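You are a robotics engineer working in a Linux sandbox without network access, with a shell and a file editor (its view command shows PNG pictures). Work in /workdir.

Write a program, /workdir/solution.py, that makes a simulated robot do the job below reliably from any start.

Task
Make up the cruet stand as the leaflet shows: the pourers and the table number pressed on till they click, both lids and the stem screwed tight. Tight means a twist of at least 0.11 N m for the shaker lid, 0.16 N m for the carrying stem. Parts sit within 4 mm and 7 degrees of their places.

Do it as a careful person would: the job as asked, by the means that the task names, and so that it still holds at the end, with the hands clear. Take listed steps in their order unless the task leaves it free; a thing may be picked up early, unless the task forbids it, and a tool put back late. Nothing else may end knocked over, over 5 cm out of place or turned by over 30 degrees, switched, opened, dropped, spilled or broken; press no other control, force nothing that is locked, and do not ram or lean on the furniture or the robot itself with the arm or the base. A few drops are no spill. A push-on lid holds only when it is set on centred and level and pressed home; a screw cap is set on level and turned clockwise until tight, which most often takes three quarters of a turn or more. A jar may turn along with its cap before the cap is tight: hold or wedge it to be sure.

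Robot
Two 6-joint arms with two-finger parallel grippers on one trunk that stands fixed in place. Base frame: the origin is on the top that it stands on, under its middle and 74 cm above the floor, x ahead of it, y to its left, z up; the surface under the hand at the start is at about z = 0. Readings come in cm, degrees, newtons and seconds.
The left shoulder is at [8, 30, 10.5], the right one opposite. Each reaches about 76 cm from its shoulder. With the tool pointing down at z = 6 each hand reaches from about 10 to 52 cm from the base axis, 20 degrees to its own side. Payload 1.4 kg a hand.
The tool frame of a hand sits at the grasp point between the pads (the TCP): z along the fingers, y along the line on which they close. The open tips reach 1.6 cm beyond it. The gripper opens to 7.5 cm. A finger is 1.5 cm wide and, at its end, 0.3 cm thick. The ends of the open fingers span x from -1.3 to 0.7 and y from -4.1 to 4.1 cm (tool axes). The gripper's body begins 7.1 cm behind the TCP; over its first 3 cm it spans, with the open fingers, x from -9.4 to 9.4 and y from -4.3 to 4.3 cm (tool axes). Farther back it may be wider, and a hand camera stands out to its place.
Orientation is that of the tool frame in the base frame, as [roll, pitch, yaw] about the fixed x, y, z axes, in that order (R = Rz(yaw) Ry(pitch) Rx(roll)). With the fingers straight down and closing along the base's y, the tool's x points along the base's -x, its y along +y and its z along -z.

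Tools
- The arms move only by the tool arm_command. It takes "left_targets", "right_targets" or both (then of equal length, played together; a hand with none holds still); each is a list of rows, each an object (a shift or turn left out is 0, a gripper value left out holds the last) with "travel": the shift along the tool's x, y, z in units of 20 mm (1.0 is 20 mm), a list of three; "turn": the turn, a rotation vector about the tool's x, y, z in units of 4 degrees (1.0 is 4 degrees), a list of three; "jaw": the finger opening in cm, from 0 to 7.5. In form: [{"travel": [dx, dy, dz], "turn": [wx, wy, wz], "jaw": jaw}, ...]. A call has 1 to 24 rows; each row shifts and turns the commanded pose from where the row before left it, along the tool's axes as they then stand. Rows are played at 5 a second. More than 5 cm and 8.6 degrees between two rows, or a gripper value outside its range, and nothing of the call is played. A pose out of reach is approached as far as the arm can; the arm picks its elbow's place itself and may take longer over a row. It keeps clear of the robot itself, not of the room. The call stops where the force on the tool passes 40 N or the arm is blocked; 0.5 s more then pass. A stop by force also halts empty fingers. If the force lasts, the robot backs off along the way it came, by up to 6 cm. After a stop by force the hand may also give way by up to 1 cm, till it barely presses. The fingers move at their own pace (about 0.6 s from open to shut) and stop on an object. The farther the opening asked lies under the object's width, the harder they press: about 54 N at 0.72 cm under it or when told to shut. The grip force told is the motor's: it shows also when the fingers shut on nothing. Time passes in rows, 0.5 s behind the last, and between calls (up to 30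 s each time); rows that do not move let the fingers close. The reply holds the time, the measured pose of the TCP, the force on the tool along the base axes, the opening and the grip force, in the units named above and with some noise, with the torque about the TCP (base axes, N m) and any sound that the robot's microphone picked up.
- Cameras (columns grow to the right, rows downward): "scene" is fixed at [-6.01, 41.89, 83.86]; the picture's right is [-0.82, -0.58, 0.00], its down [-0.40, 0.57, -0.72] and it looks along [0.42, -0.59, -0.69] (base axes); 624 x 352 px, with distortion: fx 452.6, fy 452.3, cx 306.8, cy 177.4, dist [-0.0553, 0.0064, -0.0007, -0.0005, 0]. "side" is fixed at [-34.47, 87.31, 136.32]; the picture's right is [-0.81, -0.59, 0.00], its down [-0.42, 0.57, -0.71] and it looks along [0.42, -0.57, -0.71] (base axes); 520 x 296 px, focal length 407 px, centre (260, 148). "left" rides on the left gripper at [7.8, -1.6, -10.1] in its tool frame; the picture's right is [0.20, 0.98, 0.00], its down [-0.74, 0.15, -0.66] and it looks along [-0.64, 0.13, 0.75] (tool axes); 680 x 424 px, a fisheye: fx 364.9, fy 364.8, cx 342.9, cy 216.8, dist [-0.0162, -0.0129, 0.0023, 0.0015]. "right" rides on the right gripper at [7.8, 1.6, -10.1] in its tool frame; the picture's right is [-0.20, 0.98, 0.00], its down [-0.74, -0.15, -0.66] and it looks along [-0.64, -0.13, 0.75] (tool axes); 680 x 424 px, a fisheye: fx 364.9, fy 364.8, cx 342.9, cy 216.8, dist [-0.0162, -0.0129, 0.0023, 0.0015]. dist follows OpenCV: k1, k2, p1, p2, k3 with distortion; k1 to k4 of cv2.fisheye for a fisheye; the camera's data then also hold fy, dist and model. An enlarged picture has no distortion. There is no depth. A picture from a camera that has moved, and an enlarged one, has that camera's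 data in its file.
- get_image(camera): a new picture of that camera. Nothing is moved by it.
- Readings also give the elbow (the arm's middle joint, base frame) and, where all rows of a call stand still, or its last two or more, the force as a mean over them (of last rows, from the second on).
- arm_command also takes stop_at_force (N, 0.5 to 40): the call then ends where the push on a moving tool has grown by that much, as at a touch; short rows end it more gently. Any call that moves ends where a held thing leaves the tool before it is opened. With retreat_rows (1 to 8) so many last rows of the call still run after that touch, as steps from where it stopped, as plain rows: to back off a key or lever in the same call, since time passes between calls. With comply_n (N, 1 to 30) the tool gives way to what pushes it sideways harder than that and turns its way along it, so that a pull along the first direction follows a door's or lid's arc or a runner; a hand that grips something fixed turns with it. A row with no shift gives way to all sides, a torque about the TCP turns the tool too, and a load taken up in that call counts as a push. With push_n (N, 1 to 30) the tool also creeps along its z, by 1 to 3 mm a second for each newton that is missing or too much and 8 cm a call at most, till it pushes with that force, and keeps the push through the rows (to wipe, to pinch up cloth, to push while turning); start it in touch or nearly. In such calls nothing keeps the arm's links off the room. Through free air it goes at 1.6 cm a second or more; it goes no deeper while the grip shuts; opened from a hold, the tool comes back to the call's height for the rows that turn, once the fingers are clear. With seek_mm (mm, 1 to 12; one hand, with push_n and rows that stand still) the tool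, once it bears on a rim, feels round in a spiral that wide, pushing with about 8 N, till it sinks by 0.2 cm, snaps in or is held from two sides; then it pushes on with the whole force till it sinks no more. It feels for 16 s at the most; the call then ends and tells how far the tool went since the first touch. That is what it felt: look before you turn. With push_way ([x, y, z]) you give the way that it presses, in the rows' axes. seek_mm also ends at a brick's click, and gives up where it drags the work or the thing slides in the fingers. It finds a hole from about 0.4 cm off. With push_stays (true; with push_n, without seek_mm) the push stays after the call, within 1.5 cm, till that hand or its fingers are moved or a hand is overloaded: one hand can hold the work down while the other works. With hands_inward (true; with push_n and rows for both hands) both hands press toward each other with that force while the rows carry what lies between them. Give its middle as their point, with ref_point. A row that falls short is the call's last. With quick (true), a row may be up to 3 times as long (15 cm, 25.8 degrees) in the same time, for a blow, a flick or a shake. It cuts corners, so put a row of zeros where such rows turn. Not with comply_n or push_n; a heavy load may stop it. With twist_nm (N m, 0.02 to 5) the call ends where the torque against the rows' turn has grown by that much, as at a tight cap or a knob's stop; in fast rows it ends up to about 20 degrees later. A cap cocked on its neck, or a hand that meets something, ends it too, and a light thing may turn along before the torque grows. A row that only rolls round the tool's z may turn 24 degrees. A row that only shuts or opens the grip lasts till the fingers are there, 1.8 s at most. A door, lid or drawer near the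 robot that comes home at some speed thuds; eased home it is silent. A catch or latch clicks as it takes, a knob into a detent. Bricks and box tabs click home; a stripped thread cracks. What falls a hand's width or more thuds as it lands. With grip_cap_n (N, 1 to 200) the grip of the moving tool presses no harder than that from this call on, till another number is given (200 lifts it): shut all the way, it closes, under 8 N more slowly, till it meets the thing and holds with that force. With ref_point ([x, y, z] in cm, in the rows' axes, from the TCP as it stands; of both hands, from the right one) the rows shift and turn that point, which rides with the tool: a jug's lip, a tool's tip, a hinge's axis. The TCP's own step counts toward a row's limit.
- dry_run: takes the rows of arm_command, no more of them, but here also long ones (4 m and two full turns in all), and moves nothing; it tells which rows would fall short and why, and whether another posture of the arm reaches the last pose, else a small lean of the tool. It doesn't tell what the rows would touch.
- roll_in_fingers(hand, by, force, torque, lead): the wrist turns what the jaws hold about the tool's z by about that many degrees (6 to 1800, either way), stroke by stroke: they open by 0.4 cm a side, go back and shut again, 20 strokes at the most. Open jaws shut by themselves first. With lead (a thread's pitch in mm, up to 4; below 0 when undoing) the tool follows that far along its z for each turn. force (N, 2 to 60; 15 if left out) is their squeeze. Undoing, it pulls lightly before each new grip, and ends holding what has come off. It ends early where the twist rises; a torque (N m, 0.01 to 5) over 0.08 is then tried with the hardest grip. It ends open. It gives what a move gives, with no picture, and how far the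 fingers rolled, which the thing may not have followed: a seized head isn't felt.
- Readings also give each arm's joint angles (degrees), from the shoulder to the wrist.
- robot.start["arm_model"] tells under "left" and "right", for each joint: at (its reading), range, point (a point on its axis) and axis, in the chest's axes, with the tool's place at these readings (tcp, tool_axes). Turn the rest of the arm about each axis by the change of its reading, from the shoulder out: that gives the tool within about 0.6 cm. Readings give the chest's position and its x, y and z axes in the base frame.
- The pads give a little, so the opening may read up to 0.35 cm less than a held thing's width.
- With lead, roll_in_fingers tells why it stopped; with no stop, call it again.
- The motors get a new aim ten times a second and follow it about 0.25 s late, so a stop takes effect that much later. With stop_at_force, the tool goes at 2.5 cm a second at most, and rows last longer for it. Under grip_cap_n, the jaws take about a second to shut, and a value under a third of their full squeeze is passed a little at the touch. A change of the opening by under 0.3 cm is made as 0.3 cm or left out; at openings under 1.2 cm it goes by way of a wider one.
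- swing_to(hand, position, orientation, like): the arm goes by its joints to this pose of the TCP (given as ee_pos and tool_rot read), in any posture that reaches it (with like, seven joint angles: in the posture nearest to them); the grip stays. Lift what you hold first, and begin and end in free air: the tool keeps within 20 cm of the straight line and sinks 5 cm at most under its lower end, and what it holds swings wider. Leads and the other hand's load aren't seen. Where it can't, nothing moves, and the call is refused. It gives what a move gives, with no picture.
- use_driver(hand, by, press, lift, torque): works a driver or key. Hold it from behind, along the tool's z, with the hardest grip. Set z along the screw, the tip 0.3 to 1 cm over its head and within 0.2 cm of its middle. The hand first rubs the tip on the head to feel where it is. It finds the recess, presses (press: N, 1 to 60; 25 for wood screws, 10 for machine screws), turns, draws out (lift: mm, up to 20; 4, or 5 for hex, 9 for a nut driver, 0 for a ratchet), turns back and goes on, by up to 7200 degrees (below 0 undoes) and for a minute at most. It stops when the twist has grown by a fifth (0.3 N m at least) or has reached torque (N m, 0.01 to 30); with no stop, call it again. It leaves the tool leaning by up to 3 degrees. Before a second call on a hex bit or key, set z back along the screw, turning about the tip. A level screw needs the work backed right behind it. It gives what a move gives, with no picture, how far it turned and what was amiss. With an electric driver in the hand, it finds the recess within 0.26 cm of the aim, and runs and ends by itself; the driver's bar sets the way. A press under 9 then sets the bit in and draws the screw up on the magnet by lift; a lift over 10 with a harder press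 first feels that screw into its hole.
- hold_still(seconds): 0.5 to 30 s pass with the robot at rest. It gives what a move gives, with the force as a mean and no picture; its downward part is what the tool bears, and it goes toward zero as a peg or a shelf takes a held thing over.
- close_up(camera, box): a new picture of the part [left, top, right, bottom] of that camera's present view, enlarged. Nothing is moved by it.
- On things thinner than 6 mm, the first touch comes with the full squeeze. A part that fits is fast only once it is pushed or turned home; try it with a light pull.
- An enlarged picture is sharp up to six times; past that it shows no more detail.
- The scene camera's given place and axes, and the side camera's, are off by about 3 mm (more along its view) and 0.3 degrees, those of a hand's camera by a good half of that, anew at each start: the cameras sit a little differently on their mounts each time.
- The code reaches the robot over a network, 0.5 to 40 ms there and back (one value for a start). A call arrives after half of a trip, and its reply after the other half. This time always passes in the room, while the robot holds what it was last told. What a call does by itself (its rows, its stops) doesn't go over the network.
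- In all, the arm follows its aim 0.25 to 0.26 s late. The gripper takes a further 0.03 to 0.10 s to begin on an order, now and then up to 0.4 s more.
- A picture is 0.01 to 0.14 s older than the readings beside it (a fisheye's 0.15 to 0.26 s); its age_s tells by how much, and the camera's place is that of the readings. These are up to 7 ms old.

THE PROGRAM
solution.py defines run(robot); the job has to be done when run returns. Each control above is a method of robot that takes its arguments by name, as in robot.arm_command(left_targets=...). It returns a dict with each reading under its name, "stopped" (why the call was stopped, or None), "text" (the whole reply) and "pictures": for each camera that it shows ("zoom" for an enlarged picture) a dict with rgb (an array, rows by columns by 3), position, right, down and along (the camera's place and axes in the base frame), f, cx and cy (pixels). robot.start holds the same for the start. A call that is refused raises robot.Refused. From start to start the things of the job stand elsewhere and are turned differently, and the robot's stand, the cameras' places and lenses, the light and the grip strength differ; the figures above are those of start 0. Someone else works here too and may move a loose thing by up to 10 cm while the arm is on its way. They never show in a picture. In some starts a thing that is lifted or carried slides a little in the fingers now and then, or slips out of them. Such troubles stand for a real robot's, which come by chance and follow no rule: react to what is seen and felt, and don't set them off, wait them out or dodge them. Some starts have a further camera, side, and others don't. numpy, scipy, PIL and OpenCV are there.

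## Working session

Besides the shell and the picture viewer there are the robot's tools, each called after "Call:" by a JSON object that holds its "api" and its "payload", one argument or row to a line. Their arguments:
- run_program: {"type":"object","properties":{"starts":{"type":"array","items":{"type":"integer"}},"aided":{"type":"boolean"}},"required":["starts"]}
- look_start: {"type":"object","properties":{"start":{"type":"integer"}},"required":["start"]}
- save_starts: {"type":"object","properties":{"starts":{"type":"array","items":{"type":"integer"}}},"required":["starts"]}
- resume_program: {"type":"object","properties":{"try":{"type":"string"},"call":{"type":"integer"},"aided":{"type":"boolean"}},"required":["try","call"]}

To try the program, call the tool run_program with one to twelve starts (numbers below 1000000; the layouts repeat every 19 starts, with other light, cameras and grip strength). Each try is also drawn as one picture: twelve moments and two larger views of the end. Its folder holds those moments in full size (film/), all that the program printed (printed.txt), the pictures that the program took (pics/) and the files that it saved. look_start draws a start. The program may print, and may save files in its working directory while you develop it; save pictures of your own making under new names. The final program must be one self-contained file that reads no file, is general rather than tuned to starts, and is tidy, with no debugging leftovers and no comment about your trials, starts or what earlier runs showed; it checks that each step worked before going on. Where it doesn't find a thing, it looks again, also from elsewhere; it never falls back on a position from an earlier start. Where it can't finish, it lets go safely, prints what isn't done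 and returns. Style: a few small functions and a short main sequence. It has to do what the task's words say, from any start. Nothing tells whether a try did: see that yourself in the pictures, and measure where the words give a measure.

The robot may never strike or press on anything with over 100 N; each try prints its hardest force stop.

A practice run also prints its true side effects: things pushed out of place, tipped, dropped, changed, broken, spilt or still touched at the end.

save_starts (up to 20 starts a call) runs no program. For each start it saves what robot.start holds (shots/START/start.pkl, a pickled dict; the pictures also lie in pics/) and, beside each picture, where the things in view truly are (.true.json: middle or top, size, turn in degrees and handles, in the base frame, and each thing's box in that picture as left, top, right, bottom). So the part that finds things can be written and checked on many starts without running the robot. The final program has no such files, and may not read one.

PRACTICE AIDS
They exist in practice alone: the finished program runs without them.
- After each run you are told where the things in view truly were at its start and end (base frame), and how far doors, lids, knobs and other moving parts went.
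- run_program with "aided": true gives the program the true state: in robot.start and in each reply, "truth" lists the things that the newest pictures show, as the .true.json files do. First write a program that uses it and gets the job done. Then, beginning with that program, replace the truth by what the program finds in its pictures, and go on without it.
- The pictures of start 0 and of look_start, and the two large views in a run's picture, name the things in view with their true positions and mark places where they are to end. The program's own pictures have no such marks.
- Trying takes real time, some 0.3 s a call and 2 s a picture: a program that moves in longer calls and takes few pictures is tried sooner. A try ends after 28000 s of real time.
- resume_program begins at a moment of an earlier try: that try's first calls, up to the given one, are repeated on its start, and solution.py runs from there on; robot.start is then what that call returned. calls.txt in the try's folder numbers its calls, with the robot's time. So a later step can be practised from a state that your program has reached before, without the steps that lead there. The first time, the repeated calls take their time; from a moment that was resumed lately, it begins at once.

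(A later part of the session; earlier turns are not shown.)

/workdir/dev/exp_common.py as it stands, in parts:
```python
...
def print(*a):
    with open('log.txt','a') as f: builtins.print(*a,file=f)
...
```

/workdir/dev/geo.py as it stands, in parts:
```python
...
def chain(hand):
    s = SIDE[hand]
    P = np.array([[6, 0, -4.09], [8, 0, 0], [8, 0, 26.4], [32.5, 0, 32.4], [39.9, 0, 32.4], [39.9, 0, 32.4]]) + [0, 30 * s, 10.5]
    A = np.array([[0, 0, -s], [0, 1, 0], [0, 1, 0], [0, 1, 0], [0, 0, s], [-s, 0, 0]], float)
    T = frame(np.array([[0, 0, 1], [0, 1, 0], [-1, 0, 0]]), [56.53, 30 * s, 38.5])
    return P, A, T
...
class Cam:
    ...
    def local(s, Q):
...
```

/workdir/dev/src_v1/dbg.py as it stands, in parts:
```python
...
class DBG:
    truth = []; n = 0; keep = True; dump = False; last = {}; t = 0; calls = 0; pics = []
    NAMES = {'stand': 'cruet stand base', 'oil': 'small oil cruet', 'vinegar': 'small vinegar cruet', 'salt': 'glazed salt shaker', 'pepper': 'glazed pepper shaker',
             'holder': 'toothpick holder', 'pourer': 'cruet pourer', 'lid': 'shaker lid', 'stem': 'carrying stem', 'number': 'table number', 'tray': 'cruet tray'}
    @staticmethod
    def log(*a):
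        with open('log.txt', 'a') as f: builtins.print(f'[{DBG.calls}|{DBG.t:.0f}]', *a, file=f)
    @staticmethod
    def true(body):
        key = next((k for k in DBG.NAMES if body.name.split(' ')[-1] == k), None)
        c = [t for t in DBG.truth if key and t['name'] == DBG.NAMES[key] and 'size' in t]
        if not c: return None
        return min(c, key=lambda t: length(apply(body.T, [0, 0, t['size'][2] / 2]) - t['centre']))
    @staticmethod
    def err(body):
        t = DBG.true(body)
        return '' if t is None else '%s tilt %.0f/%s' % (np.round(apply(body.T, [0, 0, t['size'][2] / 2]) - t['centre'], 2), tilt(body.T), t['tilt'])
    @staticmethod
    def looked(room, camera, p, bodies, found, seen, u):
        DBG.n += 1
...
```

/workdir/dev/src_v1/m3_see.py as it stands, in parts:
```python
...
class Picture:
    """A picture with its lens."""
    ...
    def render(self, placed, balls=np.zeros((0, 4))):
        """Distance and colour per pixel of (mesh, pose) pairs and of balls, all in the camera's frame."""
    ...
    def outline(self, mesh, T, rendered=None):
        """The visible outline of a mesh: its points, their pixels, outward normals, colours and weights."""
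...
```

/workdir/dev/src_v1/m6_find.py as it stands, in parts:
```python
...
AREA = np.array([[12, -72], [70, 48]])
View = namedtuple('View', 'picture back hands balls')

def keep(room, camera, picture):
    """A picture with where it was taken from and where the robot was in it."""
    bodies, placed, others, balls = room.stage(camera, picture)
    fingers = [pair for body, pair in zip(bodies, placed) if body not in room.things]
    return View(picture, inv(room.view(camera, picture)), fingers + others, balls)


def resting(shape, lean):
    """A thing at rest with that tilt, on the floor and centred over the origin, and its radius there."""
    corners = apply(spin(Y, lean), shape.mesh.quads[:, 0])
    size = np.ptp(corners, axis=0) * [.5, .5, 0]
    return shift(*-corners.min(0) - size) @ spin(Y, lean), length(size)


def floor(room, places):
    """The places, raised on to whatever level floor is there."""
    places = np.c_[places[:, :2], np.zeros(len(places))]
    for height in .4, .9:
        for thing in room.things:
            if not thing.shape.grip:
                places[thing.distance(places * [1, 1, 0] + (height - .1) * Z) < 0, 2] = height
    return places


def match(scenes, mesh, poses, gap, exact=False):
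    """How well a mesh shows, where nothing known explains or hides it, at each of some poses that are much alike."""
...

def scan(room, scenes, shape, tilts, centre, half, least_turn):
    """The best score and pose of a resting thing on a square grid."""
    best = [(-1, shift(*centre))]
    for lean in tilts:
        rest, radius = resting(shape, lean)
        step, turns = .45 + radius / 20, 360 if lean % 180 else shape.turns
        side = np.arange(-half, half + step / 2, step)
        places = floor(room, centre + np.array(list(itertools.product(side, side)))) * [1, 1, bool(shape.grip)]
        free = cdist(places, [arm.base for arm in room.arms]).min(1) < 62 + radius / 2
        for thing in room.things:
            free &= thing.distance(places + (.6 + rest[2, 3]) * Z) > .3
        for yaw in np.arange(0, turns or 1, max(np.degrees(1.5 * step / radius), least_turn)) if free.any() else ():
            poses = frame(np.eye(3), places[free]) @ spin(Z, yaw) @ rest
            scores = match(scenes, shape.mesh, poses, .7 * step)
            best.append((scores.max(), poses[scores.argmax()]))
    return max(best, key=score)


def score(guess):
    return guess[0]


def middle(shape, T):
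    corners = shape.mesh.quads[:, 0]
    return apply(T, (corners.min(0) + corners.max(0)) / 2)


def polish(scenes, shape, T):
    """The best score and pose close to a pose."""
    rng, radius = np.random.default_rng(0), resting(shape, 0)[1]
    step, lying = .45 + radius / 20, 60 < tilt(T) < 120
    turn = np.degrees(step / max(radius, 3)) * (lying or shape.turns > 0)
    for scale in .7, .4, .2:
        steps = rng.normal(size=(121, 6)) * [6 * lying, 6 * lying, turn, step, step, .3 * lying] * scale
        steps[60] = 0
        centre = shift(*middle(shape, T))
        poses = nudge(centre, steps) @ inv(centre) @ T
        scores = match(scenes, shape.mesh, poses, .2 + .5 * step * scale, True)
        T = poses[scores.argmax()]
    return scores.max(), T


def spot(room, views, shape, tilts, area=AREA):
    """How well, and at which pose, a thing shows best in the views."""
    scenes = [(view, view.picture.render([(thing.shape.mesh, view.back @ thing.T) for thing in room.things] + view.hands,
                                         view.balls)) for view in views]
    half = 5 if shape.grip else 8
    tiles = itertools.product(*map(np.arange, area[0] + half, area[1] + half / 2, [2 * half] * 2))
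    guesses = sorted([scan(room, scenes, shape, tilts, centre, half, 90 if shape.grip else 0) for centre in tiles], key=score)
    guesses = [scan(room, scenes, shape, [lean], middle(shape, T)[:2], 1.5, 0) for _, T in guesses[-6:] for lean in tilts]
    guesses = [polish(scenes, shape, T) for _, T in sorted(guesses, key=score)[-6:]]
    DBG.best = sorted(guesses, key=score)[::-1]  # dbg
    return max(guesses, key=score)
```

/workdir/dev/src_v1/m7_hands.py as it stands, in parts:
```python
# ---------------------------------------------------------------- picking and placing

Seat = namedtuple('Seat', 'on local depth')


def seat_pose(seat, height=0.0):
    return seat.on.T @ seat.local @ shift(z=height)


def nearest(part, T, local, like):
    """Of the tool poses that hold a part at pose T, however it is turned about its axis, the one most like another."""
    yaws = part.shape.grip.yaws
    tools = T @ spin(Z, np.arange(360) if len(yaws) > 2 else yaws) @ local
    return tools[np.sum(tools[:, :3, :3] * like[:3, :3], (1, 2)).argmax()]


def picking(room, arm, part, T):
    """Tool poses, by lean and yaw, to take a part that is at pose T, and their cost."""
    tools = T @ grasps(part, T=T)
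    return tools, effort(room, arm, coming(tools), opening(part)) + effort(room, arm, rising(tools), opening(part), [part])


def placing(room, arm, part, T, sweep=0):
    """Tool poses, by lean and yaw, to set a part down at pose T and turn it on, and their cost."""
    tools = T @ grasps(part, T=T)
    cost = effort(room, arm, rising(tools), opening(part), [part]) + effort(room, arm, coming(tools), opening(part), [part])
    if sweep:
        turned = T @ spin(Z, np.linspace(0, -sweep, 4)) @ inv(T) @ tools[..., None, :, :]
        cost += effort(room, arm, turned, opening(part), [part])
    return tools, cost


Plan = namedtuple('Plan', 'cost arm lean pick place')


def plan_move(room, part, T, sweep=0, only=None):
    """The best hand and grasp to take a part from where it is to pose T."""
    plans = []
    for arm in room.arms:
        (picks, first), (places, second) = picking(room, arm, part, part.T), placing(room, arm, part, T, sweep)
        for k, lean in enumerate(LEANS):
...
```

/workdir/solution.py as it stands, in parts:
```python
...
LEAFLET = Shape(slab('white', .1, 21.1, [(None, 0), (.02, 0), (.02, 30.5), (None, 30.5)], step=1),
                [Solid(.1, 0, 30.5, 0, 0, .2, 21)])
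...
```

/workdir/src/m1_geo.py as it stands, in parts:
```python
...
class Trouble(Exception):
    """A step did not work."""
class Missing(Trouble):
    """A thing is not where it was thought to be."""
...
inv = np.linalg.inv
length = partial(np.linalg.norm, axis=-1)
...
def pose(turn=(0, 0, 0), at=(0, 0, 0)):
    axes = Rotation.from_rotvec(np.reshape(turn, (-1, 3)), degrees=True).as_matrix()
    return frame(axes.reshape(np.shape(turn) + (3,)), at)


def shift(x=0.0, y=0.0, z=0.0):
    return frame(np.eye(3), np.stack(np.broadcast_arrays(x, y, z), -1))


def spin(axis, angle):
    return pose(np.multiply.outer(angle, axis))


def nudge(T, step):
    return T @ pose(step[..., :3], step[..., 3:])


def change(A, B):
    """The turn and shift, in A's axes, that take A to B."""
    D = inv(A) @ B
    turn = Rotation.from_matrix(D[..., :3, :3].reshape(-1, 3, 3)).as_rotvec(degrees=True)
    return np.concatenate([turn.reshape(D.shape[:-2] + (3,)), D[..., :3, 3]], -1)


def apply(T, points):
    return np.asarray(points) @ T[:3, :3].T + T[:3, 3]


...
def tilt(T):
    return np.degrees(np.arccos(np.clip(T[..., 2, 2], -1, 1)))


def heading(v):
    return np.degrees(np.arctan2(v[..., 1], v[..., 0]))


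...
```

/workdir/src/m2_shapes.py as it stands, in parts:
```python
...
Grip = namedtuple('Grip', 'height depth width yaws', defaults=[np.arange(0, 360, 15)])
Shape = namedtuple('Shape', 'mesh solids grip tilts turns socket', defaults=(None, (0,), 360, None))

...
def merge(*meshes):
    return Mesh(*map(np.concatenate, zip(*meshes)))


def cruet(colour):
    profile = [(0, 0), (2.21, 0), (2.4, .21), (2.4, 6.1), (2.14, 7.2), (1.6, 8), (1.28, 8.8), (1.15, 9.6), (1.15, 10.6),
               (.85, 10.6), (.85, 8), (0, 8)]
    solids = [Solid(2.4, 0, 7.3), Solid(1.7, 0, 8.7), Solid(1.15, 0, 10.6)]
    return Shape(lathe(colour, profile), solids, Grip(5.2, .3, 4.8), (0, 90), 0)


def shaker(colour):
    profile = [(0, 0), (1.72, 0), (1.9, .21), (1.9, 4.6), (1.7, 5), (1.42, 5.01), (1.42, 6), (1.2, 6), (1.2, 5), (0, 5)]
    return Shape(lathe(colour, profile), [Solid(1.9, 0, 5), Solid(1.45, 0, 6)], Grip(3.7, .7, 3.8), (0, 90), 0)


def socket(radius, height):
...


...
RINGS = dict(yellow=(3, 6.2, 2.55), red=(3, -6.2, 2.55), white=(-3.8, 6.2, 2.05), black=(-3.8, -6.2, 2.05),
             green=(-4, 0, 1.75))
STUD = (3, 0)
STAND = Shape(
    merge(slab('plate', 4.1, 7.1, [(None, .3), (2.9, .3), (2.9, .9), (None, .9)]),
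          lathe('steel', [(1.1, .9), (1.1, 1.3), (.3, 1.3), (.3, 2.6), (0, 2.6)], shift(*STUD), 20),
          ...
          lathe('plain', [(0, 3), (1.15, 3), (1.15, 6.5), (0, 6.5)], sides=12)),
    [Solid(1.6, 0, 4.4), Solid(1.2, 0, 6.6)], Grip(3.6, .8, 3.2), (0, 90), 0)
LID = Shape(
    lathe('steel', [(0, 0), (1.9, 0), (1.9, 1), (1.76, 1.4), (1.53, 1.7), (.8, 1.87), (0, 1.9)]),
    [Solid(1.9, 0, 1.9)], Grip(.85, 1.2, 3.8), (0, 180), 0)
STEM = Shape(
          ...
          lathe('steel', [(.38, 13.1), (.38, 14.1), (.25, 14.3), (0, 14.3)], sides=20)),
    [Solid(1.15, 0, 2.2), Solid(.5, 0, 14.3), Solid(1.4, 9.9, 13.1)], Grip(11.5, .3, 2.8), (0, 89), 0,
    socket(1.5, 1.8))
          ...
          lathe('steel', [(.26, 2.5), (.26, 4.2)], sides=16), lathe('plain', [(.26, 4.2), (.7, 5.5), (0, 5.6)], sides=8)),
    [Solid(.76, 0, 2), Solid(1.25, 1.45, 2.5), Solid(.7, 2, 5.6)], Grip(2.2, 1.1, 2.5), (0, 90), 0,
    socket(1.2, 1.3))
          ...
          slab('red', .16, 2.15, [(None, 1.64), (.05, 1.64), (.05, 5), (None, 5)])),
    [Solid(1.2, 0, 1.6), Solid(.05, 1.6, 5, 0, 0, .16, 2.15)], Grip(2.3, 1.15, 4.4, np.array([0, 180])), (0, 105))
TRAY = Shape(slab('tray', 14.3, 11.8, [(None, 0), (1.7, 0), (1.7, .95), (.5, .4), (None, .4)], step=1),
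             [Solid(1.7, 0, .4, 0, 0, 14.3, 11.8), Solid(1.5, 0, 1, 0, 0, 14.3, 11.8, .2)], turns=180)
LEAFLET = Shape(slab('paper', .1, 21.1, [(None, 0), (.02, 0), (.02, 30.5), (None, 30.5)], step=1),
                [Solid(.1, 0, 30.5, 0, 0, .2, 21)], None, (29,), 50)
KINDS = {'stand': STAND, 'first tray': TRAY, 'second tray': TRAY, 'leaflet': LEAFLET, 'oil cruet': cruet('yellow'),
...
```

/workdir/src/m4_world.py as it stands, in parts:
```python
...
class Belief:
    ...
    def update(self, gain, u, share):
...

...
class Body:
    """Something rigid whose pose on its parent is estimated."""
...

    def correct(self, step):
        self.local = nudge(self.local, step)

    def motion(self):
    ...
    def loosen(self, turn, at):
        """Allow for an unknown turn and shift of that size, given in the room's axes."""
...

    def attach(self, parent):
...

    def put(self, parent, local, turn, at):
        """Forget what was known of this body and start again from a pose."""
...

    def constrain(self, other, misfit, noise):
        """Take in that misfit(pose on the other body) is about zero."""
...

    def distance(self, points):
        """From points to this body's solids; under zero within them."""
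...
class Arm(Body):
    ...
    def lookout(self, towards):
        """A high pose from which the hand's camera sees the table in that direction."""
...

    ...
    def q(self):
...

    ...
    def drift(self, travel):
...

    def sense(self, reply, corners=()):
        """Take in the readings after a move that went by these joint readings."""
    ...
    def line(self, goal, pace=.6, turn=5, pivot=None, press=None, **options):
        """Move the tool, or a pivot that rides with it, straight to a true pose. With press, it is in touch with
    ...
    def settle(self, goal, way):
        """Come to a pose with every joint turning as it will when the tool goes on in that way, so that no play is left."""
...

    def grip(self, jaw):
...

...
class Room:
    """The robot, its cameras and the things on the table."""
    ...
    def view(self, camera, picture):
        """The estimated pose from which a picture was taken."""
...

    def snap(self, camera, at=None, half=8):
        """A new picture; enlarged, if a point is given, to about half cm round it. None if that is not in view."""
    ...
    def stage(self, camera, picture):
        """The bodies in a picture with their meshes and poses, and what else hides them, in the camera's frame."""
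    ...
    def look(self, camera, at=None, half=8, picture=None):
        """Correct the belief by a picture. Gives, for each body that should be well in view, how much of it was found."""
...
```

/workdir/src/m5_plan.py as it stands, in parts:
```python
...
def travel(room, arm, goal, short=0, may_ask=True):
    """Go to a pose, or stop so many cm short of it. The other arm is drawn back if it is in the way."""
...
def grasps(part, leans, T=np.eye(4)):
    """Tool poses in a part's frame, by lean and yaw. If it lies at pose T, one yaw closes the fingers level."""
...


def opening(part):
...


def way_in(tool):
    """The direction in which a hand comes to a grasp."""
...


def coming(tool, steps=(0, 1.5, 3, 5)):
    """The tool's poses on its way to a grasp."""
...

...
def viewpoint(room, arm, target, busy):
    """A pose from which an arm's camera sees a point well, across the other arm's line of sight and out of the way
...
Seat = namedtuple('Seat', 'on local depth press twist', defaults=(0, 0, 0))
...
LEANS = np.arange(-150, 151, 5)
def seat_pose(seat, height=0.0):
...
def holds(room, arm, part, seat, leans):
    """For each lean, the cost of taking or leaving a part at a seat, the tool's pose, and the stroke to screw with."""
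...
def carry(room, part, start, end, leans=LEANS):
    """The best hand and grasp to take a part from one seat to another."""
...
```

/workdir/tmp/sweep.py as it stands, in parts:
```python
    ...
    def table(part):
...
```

```bash
cd /workdir; python - <<'E'
def sub(f,*pairs):
    s=open('src/'+f).read()
    for a,b in zip(pairs[::2],pairs[1::2]):
        assert s.count(a)==1,(f,a,s.count(a)); s=s.replace(a,b)
    open('src/'+f,'w').write(s)
sub('m4_world.py',"out of reach.*?row (\\d+)","out of reach.*?(\\d+)")
sub('m6_find.py',
'''def keep(room, camera, picture):
    """A picture with where it was taken from and where the robot was in it."""
    bodies, placed, others, balls = room.stage(camera, picture)
    fingers = [pair for body, pair in zip(bodies, placed) if body not in room.things]
    return View(picture, inv(room.view(camera, picture)), fingers + others, balls)
''','''def keep(room, camera, picture):
    """A picture with where it was taken from and where the robot was in it."""
    room.look(camera, picture=picture)
    bodies, placed, others, balls = room.stage(camera, picture)
    fingers = [pair for body, pair in zip(bodies, placed) if body not in room.things]
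    return View(picture, inv(room.view(camera, picture)), fingers + others, balls)


def overview(room, centre):
    """Enlarged views from the fixed camera, along the table."""
    pictures = [room.snap(room.scene, centre + aside * Y, 24) for aside in (0, -28, 28)]
    return [keep(room, room.scene, picture) for picture in pictures if picture]


def tour(room, centre, asides):
    """Views from both hands, turned outwards from a point by these angles. A hand that holds something stays put."""
    views = []
    for arm in room.arms:
        for aside in asides[:1] if arm.held else asides:
            if not arm.held:
                travel(room, arm, arm.lookout(heading(centre - arm.base) + aside * arm.side))
            views.append(keep(room, arm.camera, room.snap(arm.camera)))
    return views
''',
"np.arange(0, turns or 1, max(np.degrees(1.5 * step / radius), least_turn)) if","np.arange(0, turns or 1, max(np.degrees(1.5 * step / radius), least_turn)) - turns / 2 if",
'''def score(guess):
    return guess[0]


''','',
'''    turn = np.degrees(step / max(radius, 3)) * (lying or shape.turns > 0)
''','''    turn = np.degrees(step / max(radius, 3)) * (lying or shape.turns > 0)
    mesh = merge(shape.mesh, shape.socket.mesh) if shape.socket and not lying else shape.mesh
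''',
"match(scenes, shape.mesh, poses, .2 + .5","match(scenes, mesh, poses, .2 + .5",
"def spot(room, views, shape, tilts, area=AREA):","def spot(room, views, shape, area):",
"    half = 5 if shape.grip else 8\n","    half, tilts = 5 if shape.grip else 8, shape.tilts\n",
'''    return max(guesses, key=score)
''','''    return max(guesses, key=score)


def locate(room, thing, views, area=AREA):
    """Put a thing where it shows best, if it shows well enough anywhere."""
    quality, T = spot(room, views, thing.shape, area)
    DBG.located(thing, quality, T)  # dbg
    if quality > .22:
        lying = thing.shape.grip and tilt(T) > 45
        thing.put(room.table, T, *((7, .5) if lying else ((.7, .7, 2 * bool(thing.shape.turns)), (.5, .5, .1))))
        room.things.append(thing)
    return quality > .22


def around(centre, reach):
    return np.clip(centre[:2] + [[-reach], [reach]], *AREA)


def survey(room):
    """Find all things; gives them by name."""
    things = {name: Body(room.table, np.eye(4), np.zeros(6), shape, name) for name, shape in KINDS.items()}
    stand, centre = things['stand'], np.r_[AREA.mean(0), 0]
    views = overview(room, centre)
    for arm in room.arms:
        travel(room, arm, arm.lookout(arm.q[0]))
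    for asides in (90,), (10,), (50,):
        if locate(room, stand, views):
            break
        views = tour(room, centre, asides)[:0] + overview(room, centre)
    else:
        raise Trouble('the stand was not found')
    views = []
    for asides in (0, 42), (-8, 22, 60):
        views += tour(room, stand.T[:3, 3], asides) + overview(room, stand.T[:3, 3])
        for thing in things.values():
            if thing not in room.things:
                locate(room, thing, views, around(stand.T[:3, 3] + 25 * X, 12) if thing.shape is LEAFLET else AREA)
        if lacking := [name for name, thing in things.items() if thing.shape.grip and thing not in room.things]:
            continue
        for thing in things.values():
            if thing.shape.socket and tilt(thing.T) < 45:
                room.things.append(Body(thing, np.eye(4), np.zeros(6), thing.shape.socket, 'socket'))
        return things
    raise Trouble('not found: ' + ', '.join(lacking))
''')
sub('dbg.py',"    @staticmethod\n    def wrap","""    @staticmethod
    def located(thing, q, T):
        b = copy(thing); b.parent, b.local = None, T
        others = [a for a, B in DBG.best if length(middle(thing.shape, B) - middle(thing.shape, T)) > 3]
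        t = DBG.true(b)
        DBG.log('located', thing.name, '%.2f/%.2f' % (q, max(others + [0])), DBG.err(b) or T[:3, 3], 'axis %.0f' % heading(T[:3, 2]) if tilt(T) > 45 else 'yaw %.0f' % heading(T[:3, 0]), t and t['yaw'])
    @staticmethod
    def wrap""","k for k in DBG.NAMES if body.name.split(' ')[-1] == k","k for k in DBG.NAMES if k in body.name.split(' ')")
E
cat > tmp/f.py <<'E'
import os,sys,pickle,time
for m in('m1_geo','dbg','m2_shapes','m3_see','m4_world','m5_plan','m6_find'): exec(open(f'/workdir/src/{m}.py').read())
DBG.keep=False; DBG.log=lambda *a:print(*a[1:]) if a[0]=='located' else None
class R: pass
def load(s):
    out=pickle.load(open(f'/workdir/runs/014_start{s}/survey.pkl','rb')); r=R(); r.start=out[0]
    import glob,json; tr={}
    for f in sorted(glob.glob(f'/workdir/shots/{s%19}/pics/*.true.json')):
        for t in json.load(open(f))['things']:
            if 'size' in t: tr[(t['name'],tuple(t['centre']))]=t
    DBG.truth=list(tr.values()); return Room(r),out
def goto(room,d,zoom=False):
    for a,l in zip(room.arms,d['lags']):
        T=Picture(d['pictures'][a.name]).given@inv(a.mount)
        a.sense({a.name+'_tool_rot':Rotation.from_matrix(T[:3,:3]).as_euler('xyz',degrees=True),a.name+'_ee_pos':T[:3,3],a.name+'_grip_width':7.5}); a.lag=l
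    pics=[(c,Picture(d['pictures'][c.name])) for c in [room.scene]+[a.camera for a in room.arms]]
    zs=[]
    for k,v in d['pictures'].items():
        if k.startswith('zoom'): p=Picture.__new__(Picture); p.__dict__.update(v); p.rgb=p.rgb.astype(np.float32); zs.append((room.scene,p))
    return zs if zoom else pics
if __name__=='__main__':
  for s in map(int,sys.argv[1:]):
    print('==',s);t0=time.time()
    room,out=load(s); things={name: Body(room.table, np.eye(4), np.zeros(6), shape, name) for name, shape in KINDS.items()}
    stand=things['stand']; locate(room,stand,[keep(room,*x) for x in goto(room,out[4],True)])
    views=[keep(room,*x) for x in goto(room,out[4],True)]
    for stop,k in ((2,2),(3,1),(1,1),(1,2)): views.append(keep(room,*goto(room,out[stop])[k]))
    for thing in list(things.values())[1:]: locate(room, thing, views, around(stand.T[:3, 3] + 25 * X, 12) if thing.shape is LEAFLET else AREA)
    print('%ds'%(time.time()-t0))
    for i,v in enumerate(views):
        p=v.picture; placed=[(b.shape.mesh,v.back@b.T) for b in room.things]; Rn=p.render(placed+v.hands,v.balls)
        im=(255*(p.rgb[:,:,::-1]/255)**.7).astype(np.uint8).copy()
        for bd,(m,T) in zip(room.things,placed):
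            for x in p.outline(m,T,Rn)[1]: cv2.circle(im,tuple(np.rint(x*16).astype(int).tolist()),11,(255,255,0),-1,cv2.LINE_AA,4)
        cv2.imwrite('o%d_%d.png'%(s,i),im)
E
cd tmp; export OMP_NUM_THREADS=1 OPENBLAS_NUM_THREADS=1; (python f.py 19 22 29 31 > a.txt 2>&1 & python f.py 33 34 36 37 > b.txt 2>&1; wait); cat a.txt b.txt | cut -c1-90
```

```text
== 19
stand 0.46/0.17 [ 0.07  0.99 -0.3 ] tilt 0/0 yaw -1 -90.0
first tray 0.63/0.53 [0.14 0.39 0.  ] tilt 0/0 yaw -1 -90.0
second tray 0.53/0.34 [0.15 0.52 0.  ] tilt 0/0 yaw 2 -88.0
leaflet 0.30/0.27 [59.35 -8.46  0.06] yaw -90 None
oil cruet 0.42/0.38 [0.06 0.42 0.  ] tilt 0/0 yaw 0 -88.0
vinegar cruet 0.41/0.15 [0.07 0.41 0.  ] tilt 0/0 yaw 0 -88.0
toothpick holder 0.55/0.13 [ 0.06  0.11 -0.  ] tilt 0/0 yaw 0 -88.0
table number 0.43/0.14 [0.31 0.46 0.11] tilt 110/105 axis 15 104.0
pepper shaker 0.53/0.26 [0.21 0.38 0.  ] tilt 0/0 yaw 0 -90.0
stem 0.36/0.33 [-17.5   19.09  -6.19] tilt 95/0 axis -5 -90.0
first pourer 0.43/0.40 [1.68 1.28 0.07] tilt 87/90 axis -0 49.0
second pourer 0.40/0.39 [ 0.02  0.38 -0.1 ] tilt 0/0 yaw 0 -88.0
salt shaker 0.51/0.41 [0.23 0.33 0.  ] tilt 0/0 yaw 0 -134.0
first lid 0.47/0.40 [ 0.25  0.24 -0.05] tilt 0/0 yaw 0 -90.0
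second lid 0.43/0.40 [ 0.26  0.24 -0.05] tilt 0/0 yaw 0 -90.0
104s
== 22
stand 0.43/0.20 [ 0.18 -0.61 -0.3 ] tilt 0/0 yaw -0 -90.0
first tray 0.72/0.60 [ 0.14 -0.08 -0.  ] tilt 0/0 yaw 1 -89.0
second tray 0.61/0.46 [ 0.26 -0.25 -0.  ] tilt 0/0 yaw -3 -92.0
leaflet 0.30/0.19 [ 48.04 -18.29   0.06] yaw 90 None
oil cruet 0.66/0.40 [ 0.3  -0.61  0.  ] tilt 0/0 yaw 0 -92.0
vinegar cruet 0.52/0.31 [ 0.14 -0.29  0.  ] tilt 0/0 yaw 0 96.0
toothpick holder 0.58/0.17 [ 0.15 -0.42 -0.  ] tilt 0/0 yaw 0 -92.0
table number 0.41/0.19 [ 1.23 -0.14  0.11] tilt 113/105 axis -59 -23.0
pepper shaker 0.60/0.31 [-0.09 -0.23  0.  ] tilt 0/0 yaw 0 -89.0
stem 0.53/0.29 [-0.12 -0.39 -0.05] tilt 0/0 yaw 0 -89.0
first pourer 0.60/0.45 [-0.42 -0.82 -0.02] tilt 100/90 axis -15 -167.0
second pourer 0.45/0.41 [ 1.26  0.37 -1.59] tilt 93/0 axis 48 -92.0
salt shaker 0.47/0.43 [-0.03 -0.41  0.  ] tilt 0/0 yaw 0 176.0
first lid 0.34/0.34 [36.16 28.88 -0.45] tilt 0/0 yaw 0 -89.0
second lid 0.37/0.36 [ 0.02 -0.31 -0.05] tilt 0/0 yaw 0 -89.0
101s
== 29
stand 0.59/0.19 [-0.17  0.06 -0.3 ] tilt 0/0 yaw -1 -90.0
first tray 0.60/0.57 [-0.36  0.14  0.  ] tilt 0/0 yaw 1 -88.0
second tray 0.57/0.46 [-0.19  0.24 -0.  ] tilt 0/0 yaw -0 -90.0
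leaflet 0.51/0.28 [ 55.42 -25.11   0.06] yaw 0 None
oil cruet 0.66/0.54 [-0.55  0.28  0.  ] tilt 0/0 yaw 0 -90.0
vinegar cruet 0.56/0.48 [-0.52  0.4   0.  ] tilt 0/0 yaw 0 -90.0
toothpick holder 0.48/0.33 [-0.16  0.39 -0.  ] tilt 0/0 yaw 0 -90.0
table number 0.58/0.14 [-0.47  0.22 -0.05] tilt 97/95 axis 25 117.0
pepper shaker 0.61/0.24 [-0.57  0.35  0.  ] tilt 0/0 yaw 0 -88.0
stem 0.52/0.32 [-0.46  0.01 -0.05] tilt 0/0 yaw 0 -88.0
first pourer 0.53/0.53 [-0.27 -0.93 -0.39] tilt 99/85 axis -0 -103.0
second pourer 0.53/0.38 [-0.12  0.4  -0.1 ] tilt 0/0 yaw 0 -90.0
salt shaker 0.35/0.33 [ 8.02 16.1  -0.13] tilt 95/0 axis -99 -17.0
first lid 0.36/0.36 [-0.68  0.46 -0.06] tilt 180/0 axis 0 -88.0
second lid 0.35/0.30 [-0.42  0.46 -0.05] tilt 0/0 yaw 0 -88.0
100s
== 31
stand 0.48/0.16 [-0.66  1.43 -0.3 ] tilt 0/0 yaw -2 -90.0
first tray 0.44/0.40 [-1.17  1.04  0.  ] tilt 0/0 yaw 4 -85.0
second tray 0.40/0.26 [-0.28  1.   -0.  ] tilt 0/0 yaw 1 -88.0
leaflet 0.38/0.28 [53.45 -7.78  0.06] yaw 94 None
oil cruet 0.41/0.38 [ 1.53  0.04 -2.58] tilt 101/0 axis -26 -88.0
vinegar cruet 0.49/0.46 [-0.56  1.26  0.  ] tilt 0/0 yaw 0 -60.0
toothpick holder 0.40/0.10 [-0.54  1.15 -0.  ] tilt 0/0 yaw 0 -88.0
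table number 0.38/0.17 [-0.77  1.04 -0.41] tilt 109/105 axis -45 46.0
pepper shaker 0.40/0.28 [20.54 41.42 -1.16] tilt 91/0 axis -100 -85.0
stem 0.32/0.32 [-13.03  20.17  -6.3 ] tilt 88/0 axis -2 -85.0
first pourer 0.56/0.35 [-0.26 -0.08 -0.6 ] tilt 101/90 axis 6 -120.0
second pourer 0.35/0.34 [  5.48 -19.63  -0.21] tilt 90/90 axis 110 -120.0
salt shaker 0.46/0.37 [ -2.52 -11.81  -1.07] tilt 84/0 axis -54 -151.0
first lid 0.37/0.33 [34.82  8.47 -0.46] tilt 180/0 axis 0 -85.0
second lid 0.33/0.00 [35.1  14.   -0.45] tilt 0/0 yaw 0 -85.0
110s
== 33
stand 0.55/0.11 [ 0.76 -0.33 -0.3 ] tilt 0/0 yaw -1 -90.0
first tray 0.69/0.66 [ 0.75 -0.1   0.  ] tilt 0/0 yaw -0 -90.0
second tray 0.67/0.44 [ 0.64 -0.15  0.  ] tilt 0/0 yaw -1 -91.0
leaflet 0.31/0.25 [ 49.72 -21.64   0.06] yaw 90 None
oil cruet 0.65/0.45 [ 0.21 -0.21  0.  ] tilt 0/0 yaw 0 -91.0
vinegar cruet 0.45/0.33 [ 0.76 -0.12  0.  ] tilt 0/0 yaw 0 -7.0
toothpick holder 0.43/0.07 [ 0.58 -0.25 -0.  ] tilt 0/0 yaw 0 -91.0
table number 0.57/0.17 [0.51 0.13 0.15] tilt 103/105 axis 163 -106.0
pepper shaker 0.61/0.32 [0.56 0.27 0.  ] tilt 0/0 yaw 0 -90.0
stem 0.48/0.38 [ 0.71 -0.34 -0.05] tilt 0/0 yaw 0 -90.0
first pourer 0.60/0.48 [ 0.19 -0.37 -0.1 ] tilt 0/0 yaw 0 -91.0
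second pourer 0.48/0.41 [-0.83  1.   -0.34] tilt 85/90 axis 137 139.0
salt shaker 0.53/0.41 [0.5  0.05 0.  ] tilt 0/0 yaw 0 -35.0
first lid 0.44/0.40 [ 0.66 -0.04 -0.05] tilt 0/0 yaw 0 -90.0
second lid 0.40/0.39 [ 0.73  0.   -0.05] tilt 0/0 yaw 0 -90.0
104s
== 34
stand 0.53/0.18 [-0.55 -0.04 -0.3 ] tilt 0/0 yaw 2 -90.0
first tray 0.68/0.65 [-0.14  0.14  0.  ] tilt 0/0 yaw 3 -87.0
second tray 0.65/0.38 [-0.17 -0.33 -0.  ] tilt 0/0 yaw 3 -86.0
leaflet 0.46/0.45 [ 56.04 -22.6    0.06] yaw 1 None
oil cruet 0.59/0.38 [-0.33 -0.06  0.  ] tilt 0/0 yaw 0 -86.0
vinegar cruet 0.52/0.27 [-0.3  -0.09  0.  ] tilt 0/0 yaw 0 35.0
toothpick holder 0.64/0.13 [-0.46  0.05 -0.  ] tilt 0/0 yaw 0 -86.0
table number 0.62/0.00 [-0.26 -0.08 -0.15] tilt 95/96 axis 26 116.0
pepper shaker 0.63/0.24 [-0.15  0.09  0.  ] tilt 0/0 yaw 0 -87.0
stem 0.42/0.36 [-24.57  -1.38  -6.25] tilt 90/0 axis -82 -87.0
first pourer 0.59/0.57 [-0.25 -0.14 -0.1 ] tilt 0/0 yaw 0 -86.0
second pourer 0.57/0.33 [-0.41 -0.05 -0.1 ] tilt 0/0 yaw 0 -86.0
salt shaker 0.38/0.32 [16.83 71.69 -0.97] tilt 83/0 axis -165 169.0
first lid 0.51/0.49 [-0.19 -0.03 -0.05] tilt 0/0 yaw 0 -87.0
second lid 0.47/0.35 [-0.1   0.14 -0.05] tilt 0/0 yaw 0 -87.0
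96s
== 36
stand 0.58/0.17 [ 0.46 -0.64 -0.3 ] tilt 0/0 yaw 0 -90.0
first tray 0.67/0.63 [ 0.51 -0.53  0.  ] tilt 0/0 yaw -0 -90.0
second tray 0.63/0.48 [ 0.16 -0.51 -0.  ] tilt 0/0 yaw -0 -90.0
leaflet 0.38/0.19 [57.86 -7.7   0.06] yaw 179 None
oil cruet 0.54/0.39 [ 0.17 -0.35  0.  ] tilt 0/0 yaw 0 -90.0
vinegar cruet 0.41/0.26 [ 0.2  -0.49  0.  ] tilt 0/0 yaw 0 -170.0
toothpick holder 0.43/0.17 [ 0.23 -0.49 -0.  ] tilt 0/0 yaw 0 -90.0
table number 0.59/0.21 [ 0.04 -0.56  0.01] tilt 109/105 axis -164 -72.0
pepper shaker 0.61/0.35 [ 0.23 -0.51  0.  ] tilt 0/0 yaw 0 -90.0
stem 0.44/0.31 [ 0.36 -0.75 -0.05] tilt 0/0 yaw 0 -90.0
first pourer 0.57/0.53 [ 13.85 -36.54  -0.55] tilt 97/90 axis -54 -95.0
second pourer 0.55/0.45 [ 13.46 -29.78  -0.11] tilt 99/90 axis -60 -95.0
salt shaker 0.61/0.30 [ 0.2  -0.63  0.  ] tilt 0/0 yaw 0 -57.0
first lid 0.44/0.41 [ 6.45 53.26 -0.05] tilt 0/0 yaw 0 -90.0
second lid 0.41/0.40 [ 0.34 -0.44 -0.05] tilt 0/0 yaw 0 -90.0
98s
== 37
stand 0.55/0.25 [-0.28 -0.19 -0.3 ] tilt 0/0 yaw -2 -90.0
first tray 0.66/0.57 [-0.49 -0.15 -0.  ] tilt 0/0 yaw -2 -91.0
second tray 0.57/0.48 [ 0.14 -0.24 -0.  ] tilt 0/0 yaw -1 -90.0
leaflet 0.39/0.24 [ 55.12 -24.31   0.06] yaw -1 None
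oil cruet 0.61/0.48 [-0.09  0.1   0.  ] tilt 0/0 yaw 0 -90.0
vinegar cruet 0.33/0.15 [-0.01  0.18  0.  ] tilt 0/0 yaw 0 -90.0
toothpick holder 0.52/0.17 [ 0.21  0.34 -0.  ] tilt 0/0 yaw 0 -90.0
table number 0.64/0.15 [-0.2  -0.36 -0.23] tilt 103/105 axis -43 50.0
pepper shaker 0.68/0.20 [-0.53 -0.11  0.  ] tilt 0/0 yaw 0 -91.0
stem 0.50/0.38 [-0.39 -0.31 -0.05] tilt 0/0 yaw 0 -91.0
first pourer 0.51/0.37 [ 0.14  0.09 -0.1 ] tilt 0/0 yaw 0 -90.0
second pourer 0.37/0.33 [ 1.36 -0.48 -1.62] tilt 88/0 axis -35 -90.0
salt shaker 0.54/0.39 [-0.42 -0.47  0.  ] tilt 0/0 yaw 0 -138.0
first lid 0.41/0.38 [-0.38 -0.47 -0.05] tilt 0/0 yaw 0 -91.0
second lid 0.37/0.29 [-0.4  -0.32 -0.05] tilt 0/0 yaw 0 -91.0
112s
```

```bash
cd /workdir; python - <<'E'
def sub(f,*pairs):
    s=open('src/'+f).read()
    for a,b in zip(pairs[::2],pairs[1::2]):
        assert s.count(a)>=1,(f,a,s.count(a)); s=s.replace(a,b)
    open('src/'+f,'w').write(s)
sub('m2_shapes.py',
"Shape = namedtuple('Shape', 'mesh solids grip tilts turns socket', defaults=(None, (0,), 360, None))",
"# A shape's tilts are those at which it may rest, with how likely each is; its turns are the span of distinct yaws.\nShape = namedtuple('Shape', 'mesh solids grip tilts turns socket', defaults=(None, {0: 1}, 360, None))\nSTANDING = {0: 1, 90: .7}",
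"Grip(5.2, .3, 4.8), (0, 90)","Grip(5.2, .3, 4.8), STANDING","Grip(3.7, .7, 3.8), (0, 90)","Grip(3.7, .7, 3.8), STANDING",
"Grip(3.6, .8, 3.2), (0, 90)","Grip(3.6, .8, 3.2), STANDING","(0, 180), 0)","{0: 1, 180: .7}, 0)","(0, 89), 0","STANDING, 0",
"Grip(2.2, 1.1, 2.5), (0, 90)","Grip(2.2, 1.1, 2.5), {0: 1, 90: .9}","(0, 105))","{0: 1, 105: 1})","(29,), 50","{29: 1}, 50",
"[(None, .3), (2.9, .3), (2.9, .9), (None, .9)]","[(None, 0), (2, .3), (2.9, .3), (2.9, .9), (None, .9)]")
sub('m6_find.py',"360 if lean % 180 else shape.turns","360 if 45 < lean < 135 else shape.turns",
"def scan(room, scenes, shape, tilts, centre, half, least_turn):\n    \"\"\"The best score and pose of a resting thing on a square grid.\"\"\"\n    best = [(-1, shift(*centre))]\n    for lean in tilts:\n",
"def scan(room, scenes, shape, lean, centre, half, least_turn):\n    \"\"\"The best score and pose, on a square grid, of a thing that rests with that tilt.\"\"\"\n    best = [(-1, shift(*centre))]\n    if True:\n")
s=open('src/m6_find.py').read()
a=s.index("    if True:\n"); b=s.index("    return max(best, key=score)")
s=s[:a]+''.join(l[4:] for l in s[a:b].splitlines(True)[1:])+s[b:]
a=s.index("    half, tilts = 5 if"); b=s.index("    DBG.best")
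s=s[:a]+'''    half, guesses = 5 if shape.grip else 8, []
    tiles = list(itertools.product(*map(np.arange, area[0] + half, area[1] + half / 2, [2 * half] * 2)))
    for lean, weight in shape.tilts.items():
        rough = sorted([scan(room, scenes, shape, lean, centre, half, 60 if shape.grip else 0) for centre in tiles], key=score)
        finer = sorted([scan(room, scenes, shape, lean, middle(shape, T)[:2], 1.5, 0) for _, T in rough[-6:]], key=score)
        guesses += [(weight * quality, T) for quality, T in (polish(scenes, shape, T) for _, T in finer[-4:])]
'''+s[b:]
s=s.replace('''    raise Trouble('not found: ' + ', '.join(lacking))
''','''    raise Trouble('not found: ' + ', '.join(lacking))


def find_again(room, thing):
    """Look for a thing that has moved: near its last place, then everywhere."""
    last = middle(thing.shape, thing.T)
    riders = [other for other in room.things if thing in other.line() and other.name != 'socket']
    for other in room.things:
        if other.parent is thing and other not in riders:
            other.attach(room.table)
    room.things[:] = [other for other in room.things if other not in riders]
    views = [keep(room, arm.camera, room.snap(arm.camera)) for arm in room.arms]
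    for asides, area in ((0, 25), around(last, 15)), ((-15, 45), AREA):
        views += tour(room, last, asides) + overview(room, last)
        if locate(room, thing, views, area):
            break
    room.things += [other for other in riders if other not in room.things]
    for other in riders:
        other.misses = 0
''')
open('src/m6_find.py','w').write(s)
sub('m4_world.py','''    def correct(self, step):
        self.local = nudge(self.local, step)
''','''    def chain(self):
        """This body and all that carry it."""
        return [self] + (self.parent.chain() if self.parent else [])

    def correct(self, step):
        self.local = nudge(self.local, step)
''')
sub('m6_find.py','other.line()','other.chain()')
open('src/m5_plan.py','a').write('''

def rests(room, part):
    """Seats on the bare table between the arms. What comes in a socket is too slim to stand there."""
    places = np.array(list(itertools.product(range(20, 51, 5), range(-30, 31, 5), [.2])))
    places = places[np.min([thing.distance(places) for thing in room.things if thing is not part], 0) > 4]
    for place, lean in itertools.product(places, list(part.shape.tilts)[bool(part.shape.socket):]):
        for yaw in range(0, 360 if lean % 180 else 1, 30):
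            yield Seat(room.table, shift(*place[:2]) @ spin(Z, yaw) @ resting(part.shape, lean)[0])


def plan_move(room, part, seat):
    """How to take a part to its seat, or else to a rest from which it can be taken there."""
    here = Seat(room.table, part.T)
    direct = carry(room, part, here, seat)
    if direct.cost < 25:
        return direct
    first, second = [LEANS[np.min([holds(room, arm, part, end, LEANS)[0] for arm in room.arms], 0) < np.inf]
                     for end in (here, seat)]
    best = direct._replace(cost=direct.cost - 10)
    for rest in rests(room, part) if len(first) and len(second) else ():
        if (onward := carry(room, part, rest, seat, second).cost) < best.cost:
            plan = carry(room, part, here, rest, first)
            best = min(best, plan._replace(cost=plan.cost + onward), key=score)
    if best.cost == np.inf:
        raise Trouble(f'no way to take the {part.name}')
    return best
''')
open('src/m7_hands.py','w').write('''# ---------------------------------------------------------------- picking and placing

def nearest(part, T, local, like):
    """Of the tool poses that hold a part at pose T, however it is turned about its axis, the one most like another."""
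    tools = T @ spin(Z, [0, 180] if part.shape.turns else np.arange(360)) @ local
    return tools[np.sum(tools[:, :3, :3] * like[:3, :3], (1, 2)).argmax()]


def grasp_on(part, plan, like):
    return nearest(part, part.T, grasps(part, plan.lean)[0, 0], like)


def seated(part, seat, slack=.4):
    off = inv(seat_pose(seat)) @ part.T
    return length(off[:2, 3]) < .4 and abs(off[2, 3]) < slack and tilt(off) < 6


def watch(room, arm, at):
    """Look at a point with the working hand, the other hand and the fixed camera. Gives each body's best share."""
    looks = [room.look(arm.camera), room.look(room.other(arm).camera, at), room.look(room.scene, at)]
    return {body: max(look.get(body, 0) for look in looks) for look in looks for body in look}


def confirm(room, arm, thing, at=None):
    """Make sure that a thing is still about where it was, or as it was in the fingers."""
    for doubt, enough in (.2, .4), (1, .25):
        if thing is arm.held:
            thing.loosen(8 * doubt, .8 * doubt)
        else:
            thing.loosen((doubt, doubt, 4 * doubt * bool(thing.shape.turns or tilt(thing.T) > 45)), (doubt, doubt, .1 * doubt))
        share = watch(room, arm, middle(thing.shape, thing.T) if at is None else at).get(thing, 0)
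        DBG.log('  confirm', thing.name, '%.2f' % share, DBG.err(thing))  # dbg
        if share > enough:
            return
    if thing is not arm.held:
        raise Missing(thing)


def close_on(room, plan, part, like):
    """Bring the open hand round a part, looking on the way, and shut it."""
    arm = plan.arm
    travel(room, arm, coming(grasp_on(part, plan, like), [5])[0])
    room.look(arm.camera)
    for _ in range(3):
        tool = grasp_on(part, plan, like)
        arm.settle(coming(tool, [3])[0], way_in(tool))
        if room.look(arm.camera).get(part, 1) < .2:
            confirm(room, arm, part)
        miss = change(arm.T, coming(grasp_on(part, plan, like), [3])[0])
        DBG.log('  hover', part.name, DBG.err(part), 'miss', miss, 'sd', np.sqrt(np.diag(part.doubt(arm))))  # dbg
        if length(miss[3:]) < .25:
            break
    shut(arm, part, grasp_on(part, plan, like))


def shut(arm, part, tool):
    if not arm.line(tool, stop_at_force=25):
        arm.grip(0)
    DBG.log('  gripped', part.name, arm.jaw, arm.reply[arm.name + '_grasp_force'], DBG.err(part))  # dbg
    if abs(arm.jaw - part.shape.grip.width + .15) > .45:
        let_go(arm, part)
        raise Missing(part)


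def lift(room, arm, part):
    for thing in room.things:
        if thing.parent is part:
            thing.attach(room.table)
    part.attach(arm)
    arm.held = part
    part.loosen(2, .15)
    part.constrain(arm, lambda T: np.r_[apply(T, part.shape.grip.height * Z)[1], T[1, 2]], (.04, .015))
    arm.drift(3)
    arm.line(shift(z=3.5) @ arm.T)
    room.look(arm.camera)


def fetch(room, part, seat):
    """Take hold of a part for its seat, or for a rest on the way there. Gives the plan."""
    plan = plan_move(room, part, seat)
    plan.arm.grip(opening(part))
    travel(room, plan.arm, coming(plan.pick, [5])[0], short=6)
    confirm(room, plan.arm, part)
    plan, there = plan_move(room, part, seat), seated(part, seat, .6)
    DBG.log('PLAN', part.name, '%.1f' % plan.cost, plan.arm.name, plan.lean, plan.sweep, plan.seat.on.name, plan.seat.local[:3, 2:].T)  # dbg
    plan.arm.grip(opening(part))
    close_on(room, plan, part, plan.place if there else plan.pick)
    if not there:
        lift(room, plan.arm, part)
    return plan


def align(room, plan, part):
    """Hold a part just over its seat, watched by the other hand."""
    arm, helper, seat = plan.arm, room.other(plan.arm), plan.seat

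    def aim(height):
        return nearest(part, seat_pose(seat, seat.depth + height), inv(part.local), plan.place)

    travel(room, arm, aim(2.5), short=5)
    if seat.on is room.table:
        return travel(room, arm, aim(1))
    mouth = seat_pose(seat, seat.depth)
    busy = [aim(1), *turned(aim(0), mouth, np.linspace(0, plan.sweep, 4))]
    travel(room, helper, viewpoint(room, helper, mouth[:3, 3] + Z, busy), may_ask=False)
    room.look(helper.camera)
    confirm(room, arm, seat.on, mouth[:3, 3])
    travel(room, arm, aim(2.5))
    confirm(room, arm, part, mouth[:3, 3] + 2 * Z)
    for _ in range(4):
        arm.settle(aim(.7), -Z)
        watch(room, arm, seat_pose(seat, seat.depth + 1)[:3, 3])
        off = inv(seat_pose(seat, seat.depth)) @ part.T
        DBG.log('  align', part.name, DBG.err(part), '|', DBG.err(seat.on), 'off', off[:3, 3], 'tilt %.1f' % tilt(off), 'sd', np.sqrt(np.diag(part.doubt(seat.on))))  # dbg
        if length(off[:2, 3]) < .08 and tilt(off) < 1.5 and length(change(arm.T, aim(.7))[:3]) < 2.5:
            break


def turned(tool, axis, angle):
    """A tool's pose after a clockwise turn about the plumb line through a pose."""
    return shift(*axis[:3, 3]) @ spin(Z, -angle) @ shift(*-axis[:3, 3]) @ tool


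def set_down(arm, part, seat):
    """Lower a part into its seat till it bears."""
    def height():
        return part.T[2, 3] - seat_pose(seat)[2, 3]

    arm.heard = ''
    arm.line(shift(z=-height()) @ arm.T, pace=.3, press=0)
    arm.line(arm.T, pivot=part.T, press=4)
    DBG.log('  down', part.name, '%.2f' % height(), DBG.err(part), arm.reply[arm.name + '_force'])  # dbg
    if seat.depth and height() > seat.depth - .4:
        arm.line(arm.T, press=0)
        arm.line(shift(z=2) @ arm.T)
        raise Trouble(f'the {part.name} did not go into its place')
    arm.held = None
    part.attach(seat.on)
    part.loosen((1.5, 1.5, 0), .15)


def let_go(arm, part):
    arm.line(arm.T, press=0)
    arm.grip(opening(part))
    arm.line(coming(arm.T, [5])[0], pace=1)


# ---------------------------------------------------------------- fastening

def click(plan, part):
    """Press a part on, harder and harder, till it is heard to click."""
    arm = plan.arm
    for force in range(8, plan.seat.press + 1, 4):
        if 'snap' not in arm.heard:
            arm.line(arm.T, pivot=part.T, press=force)
            DBG.show('pushed %d' % force, arm, part, plan.seat.on)  # dbg
    if 'snap' not in arm.heard:
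        raise Trouble(f'the {part.name} did not click')


def screw(room, plan, part):
    """Turn a part clockwise, stroke by stroke, till it twice stops the hand with the seat's twist."""
    arm, seat, stops = plan.arm, plan.seat, 0
    for _ in range(2500 // plan.sweep):
        start = arm.T
        arm.line(start, pivot=part.T, press=seat.press)
        stopped = arm.line(turned(arm.T, part.T, 30 if stops else plan.sweep), turn=2 if stops else 6.6, pivot=part.T,
                           press=seat.press, twist_nm=seat.twist)
        DBG.show('turned %s' % stopped, arm, part, seat.on)  # dbg
        stops = stops + 1 if stopped and stopped != 'out of reach' else 0
        if stops == 2:
            return
        arm.line(arm.T, press=0)
        arm.grip(part.shape.grip.width + 1.2)
        arm.line(turned(arm.T, part.T, heading((start @ inv(arm.T))[:3, 0]) * -1), turn=7.5, pivot=part.T)
        part.loosen(0, (0, 0, .05))
        room.look(arm.camera)
        shut(arm, part, grasp_on(part, plan, plan.place))
    raise Trouble(f'the {part.name} did not get tight')
''')
open('src/m8_task.py','w').write('''# ---------------------------------------------------------------- the job

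def steps(things):
    """The parts and their seats, in the leaflet's order."""
    stand, stem = things['stand'], things['stem']

    def in_ring(colour):
        return Seat(stand, shift(*RINGS[colour][:2], .9), 1.6)

    yield stem, Seat(stand, shift(*STUD, 1.45), 1.15, press=12, twist=.3)
    yield things['oil cruet'], in_ring('yellow')
    yield things['vinegar cruet'], in_ring('red')
    for pourer, below in ('first pourer', 'oil cruet'), ('second pourer', 'vinegar cruet'):
        yield things[pourer], Seat(things[below], shift(z=9.15), 1.45, press=24)
    yield things['salt shaker'], in_ring('white')
    yield things['pepper shaker'], in_ring('black')
    for lid, below in ('first lid', 'salt shaker'), ('second lid', 'pepper shaker'):
        yield things[lid], Seat(things[below], shift(z=4.95), 1.1, press=20, twist=.2)
    yield things['toothpick holder'], in_ring('green')
    yield things['table number'], Seat(stem, shift(z=13.1) @ spin(Z, -heading((inv(stand.T) @ stem.T)[:3, 0])), 1.2, press=24)


def attempt(room, plan, part):
    """Bring a part that is in the fingers to its seat, fasten it, let go and look at it."""
    arm, seat = plan.arm, plan.seat
    if arm.held:
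        align(room, plan, part)
        set_down(arm, part, seat)
    try:
        if seat.twist:
            screw(room, plan, part)
        elif seat.press:
            click(plan, part)
    finally:
        if arm.jaw < part.shape.grip.width + .5:
            let_go(arm, part)
    part.loosen((1, 1, 0), .15)
    confirm(room, arm, part)
    DBG.show('done', arm, part, seat.on)  # dbg


def mount(room, part, seat):
    """Get a part fast on its seat, trying again after whatever goes wrong."""
    plan, reason = None, 'it is not in its place'
    for _ in range(7):
        try:
            if lost := next((room_thing for room_thing in room.things if room_thing.misses > 1
                             and room_thing.shape not in (TRAY, LEAFLET)), None):
                find_again(room, lost)
            if not (plan and plan.arm.held):
                plan = fetch(room, part, seat)
            attempt(room, plan, part)
            if seated(part, seat):
                return
        except Trouble as trouble:
            reason = trouble
            DBG.log('TROUBLE', trouble)  # dbg
    raise Trouble(reason)


def run(robot):
    robot = DBG.wrap(robot)  # dbg
    room = Room(robot)
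    for part, seat in steps(survey(room)):
        mount(room, part, seat)
    for arm in room.arms:
        travel(room, arm, arm.home)
''')
sub('dbg.py',"    @staticmethod\n    def wrap","""    @staticmethod
    def show(tag, arm, *parts):
        DBG.log('  ##', tag, arm.reply[arm.name+'_force'], arm.reply[arm.name+'_moment'], 'z %.2f' % arm.given[2,3], arm.jaw, *['%s %d %d |' % (t['centre'], t['yaw'], t['tilt']) for p in parts if (t := DBG.true(p))], DBG.err(parts[0]))
    @staticmethod
    def wrap""")
E
sed -n '/^def scan/,/^def middle/p' src/m6_find.py
```

```text
def scan(room, scenes, shape, lean, centre, half, least_turn):
    """The best score and pose, on a square grid, of a thing that rests with that tilt."""
    best = [(-1, shift(*centre))]
    rest, radius = resting(shape, lean)
    step, turns = .45 + radius / 20, 360 if 45 < lean < 135 else shape.turns
    side = np.arange(-half, half + step / 2, step)
    places = floor(room, centre + np.array(list(itertools.product(side, side)))) * [1, 1, bool(shape.grip)]
    free = cdist(places, [arm.base for arm in room.arms]).min(1) < 62 + radius / 2
    for thing in room.things:
        free &= thing.distance(places + (.6 + rest[2, 3]) * Z) > .3
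    for yaw in np.arange(0, turns or 1, max(np.degrees(1.5 * step / radius), least_turn)) - turns / 2 if free.any() else ():
        poses = frame(np.eye(3), places[free]) @ spin(Z, yaw) @ rest
        scores = match(scenes, shape.mesh, poses, .7 * step)
        best.append((scores.max(), poses[scores.argmax()]))
    return max(best, key=score)


def middle(shape, T):
```

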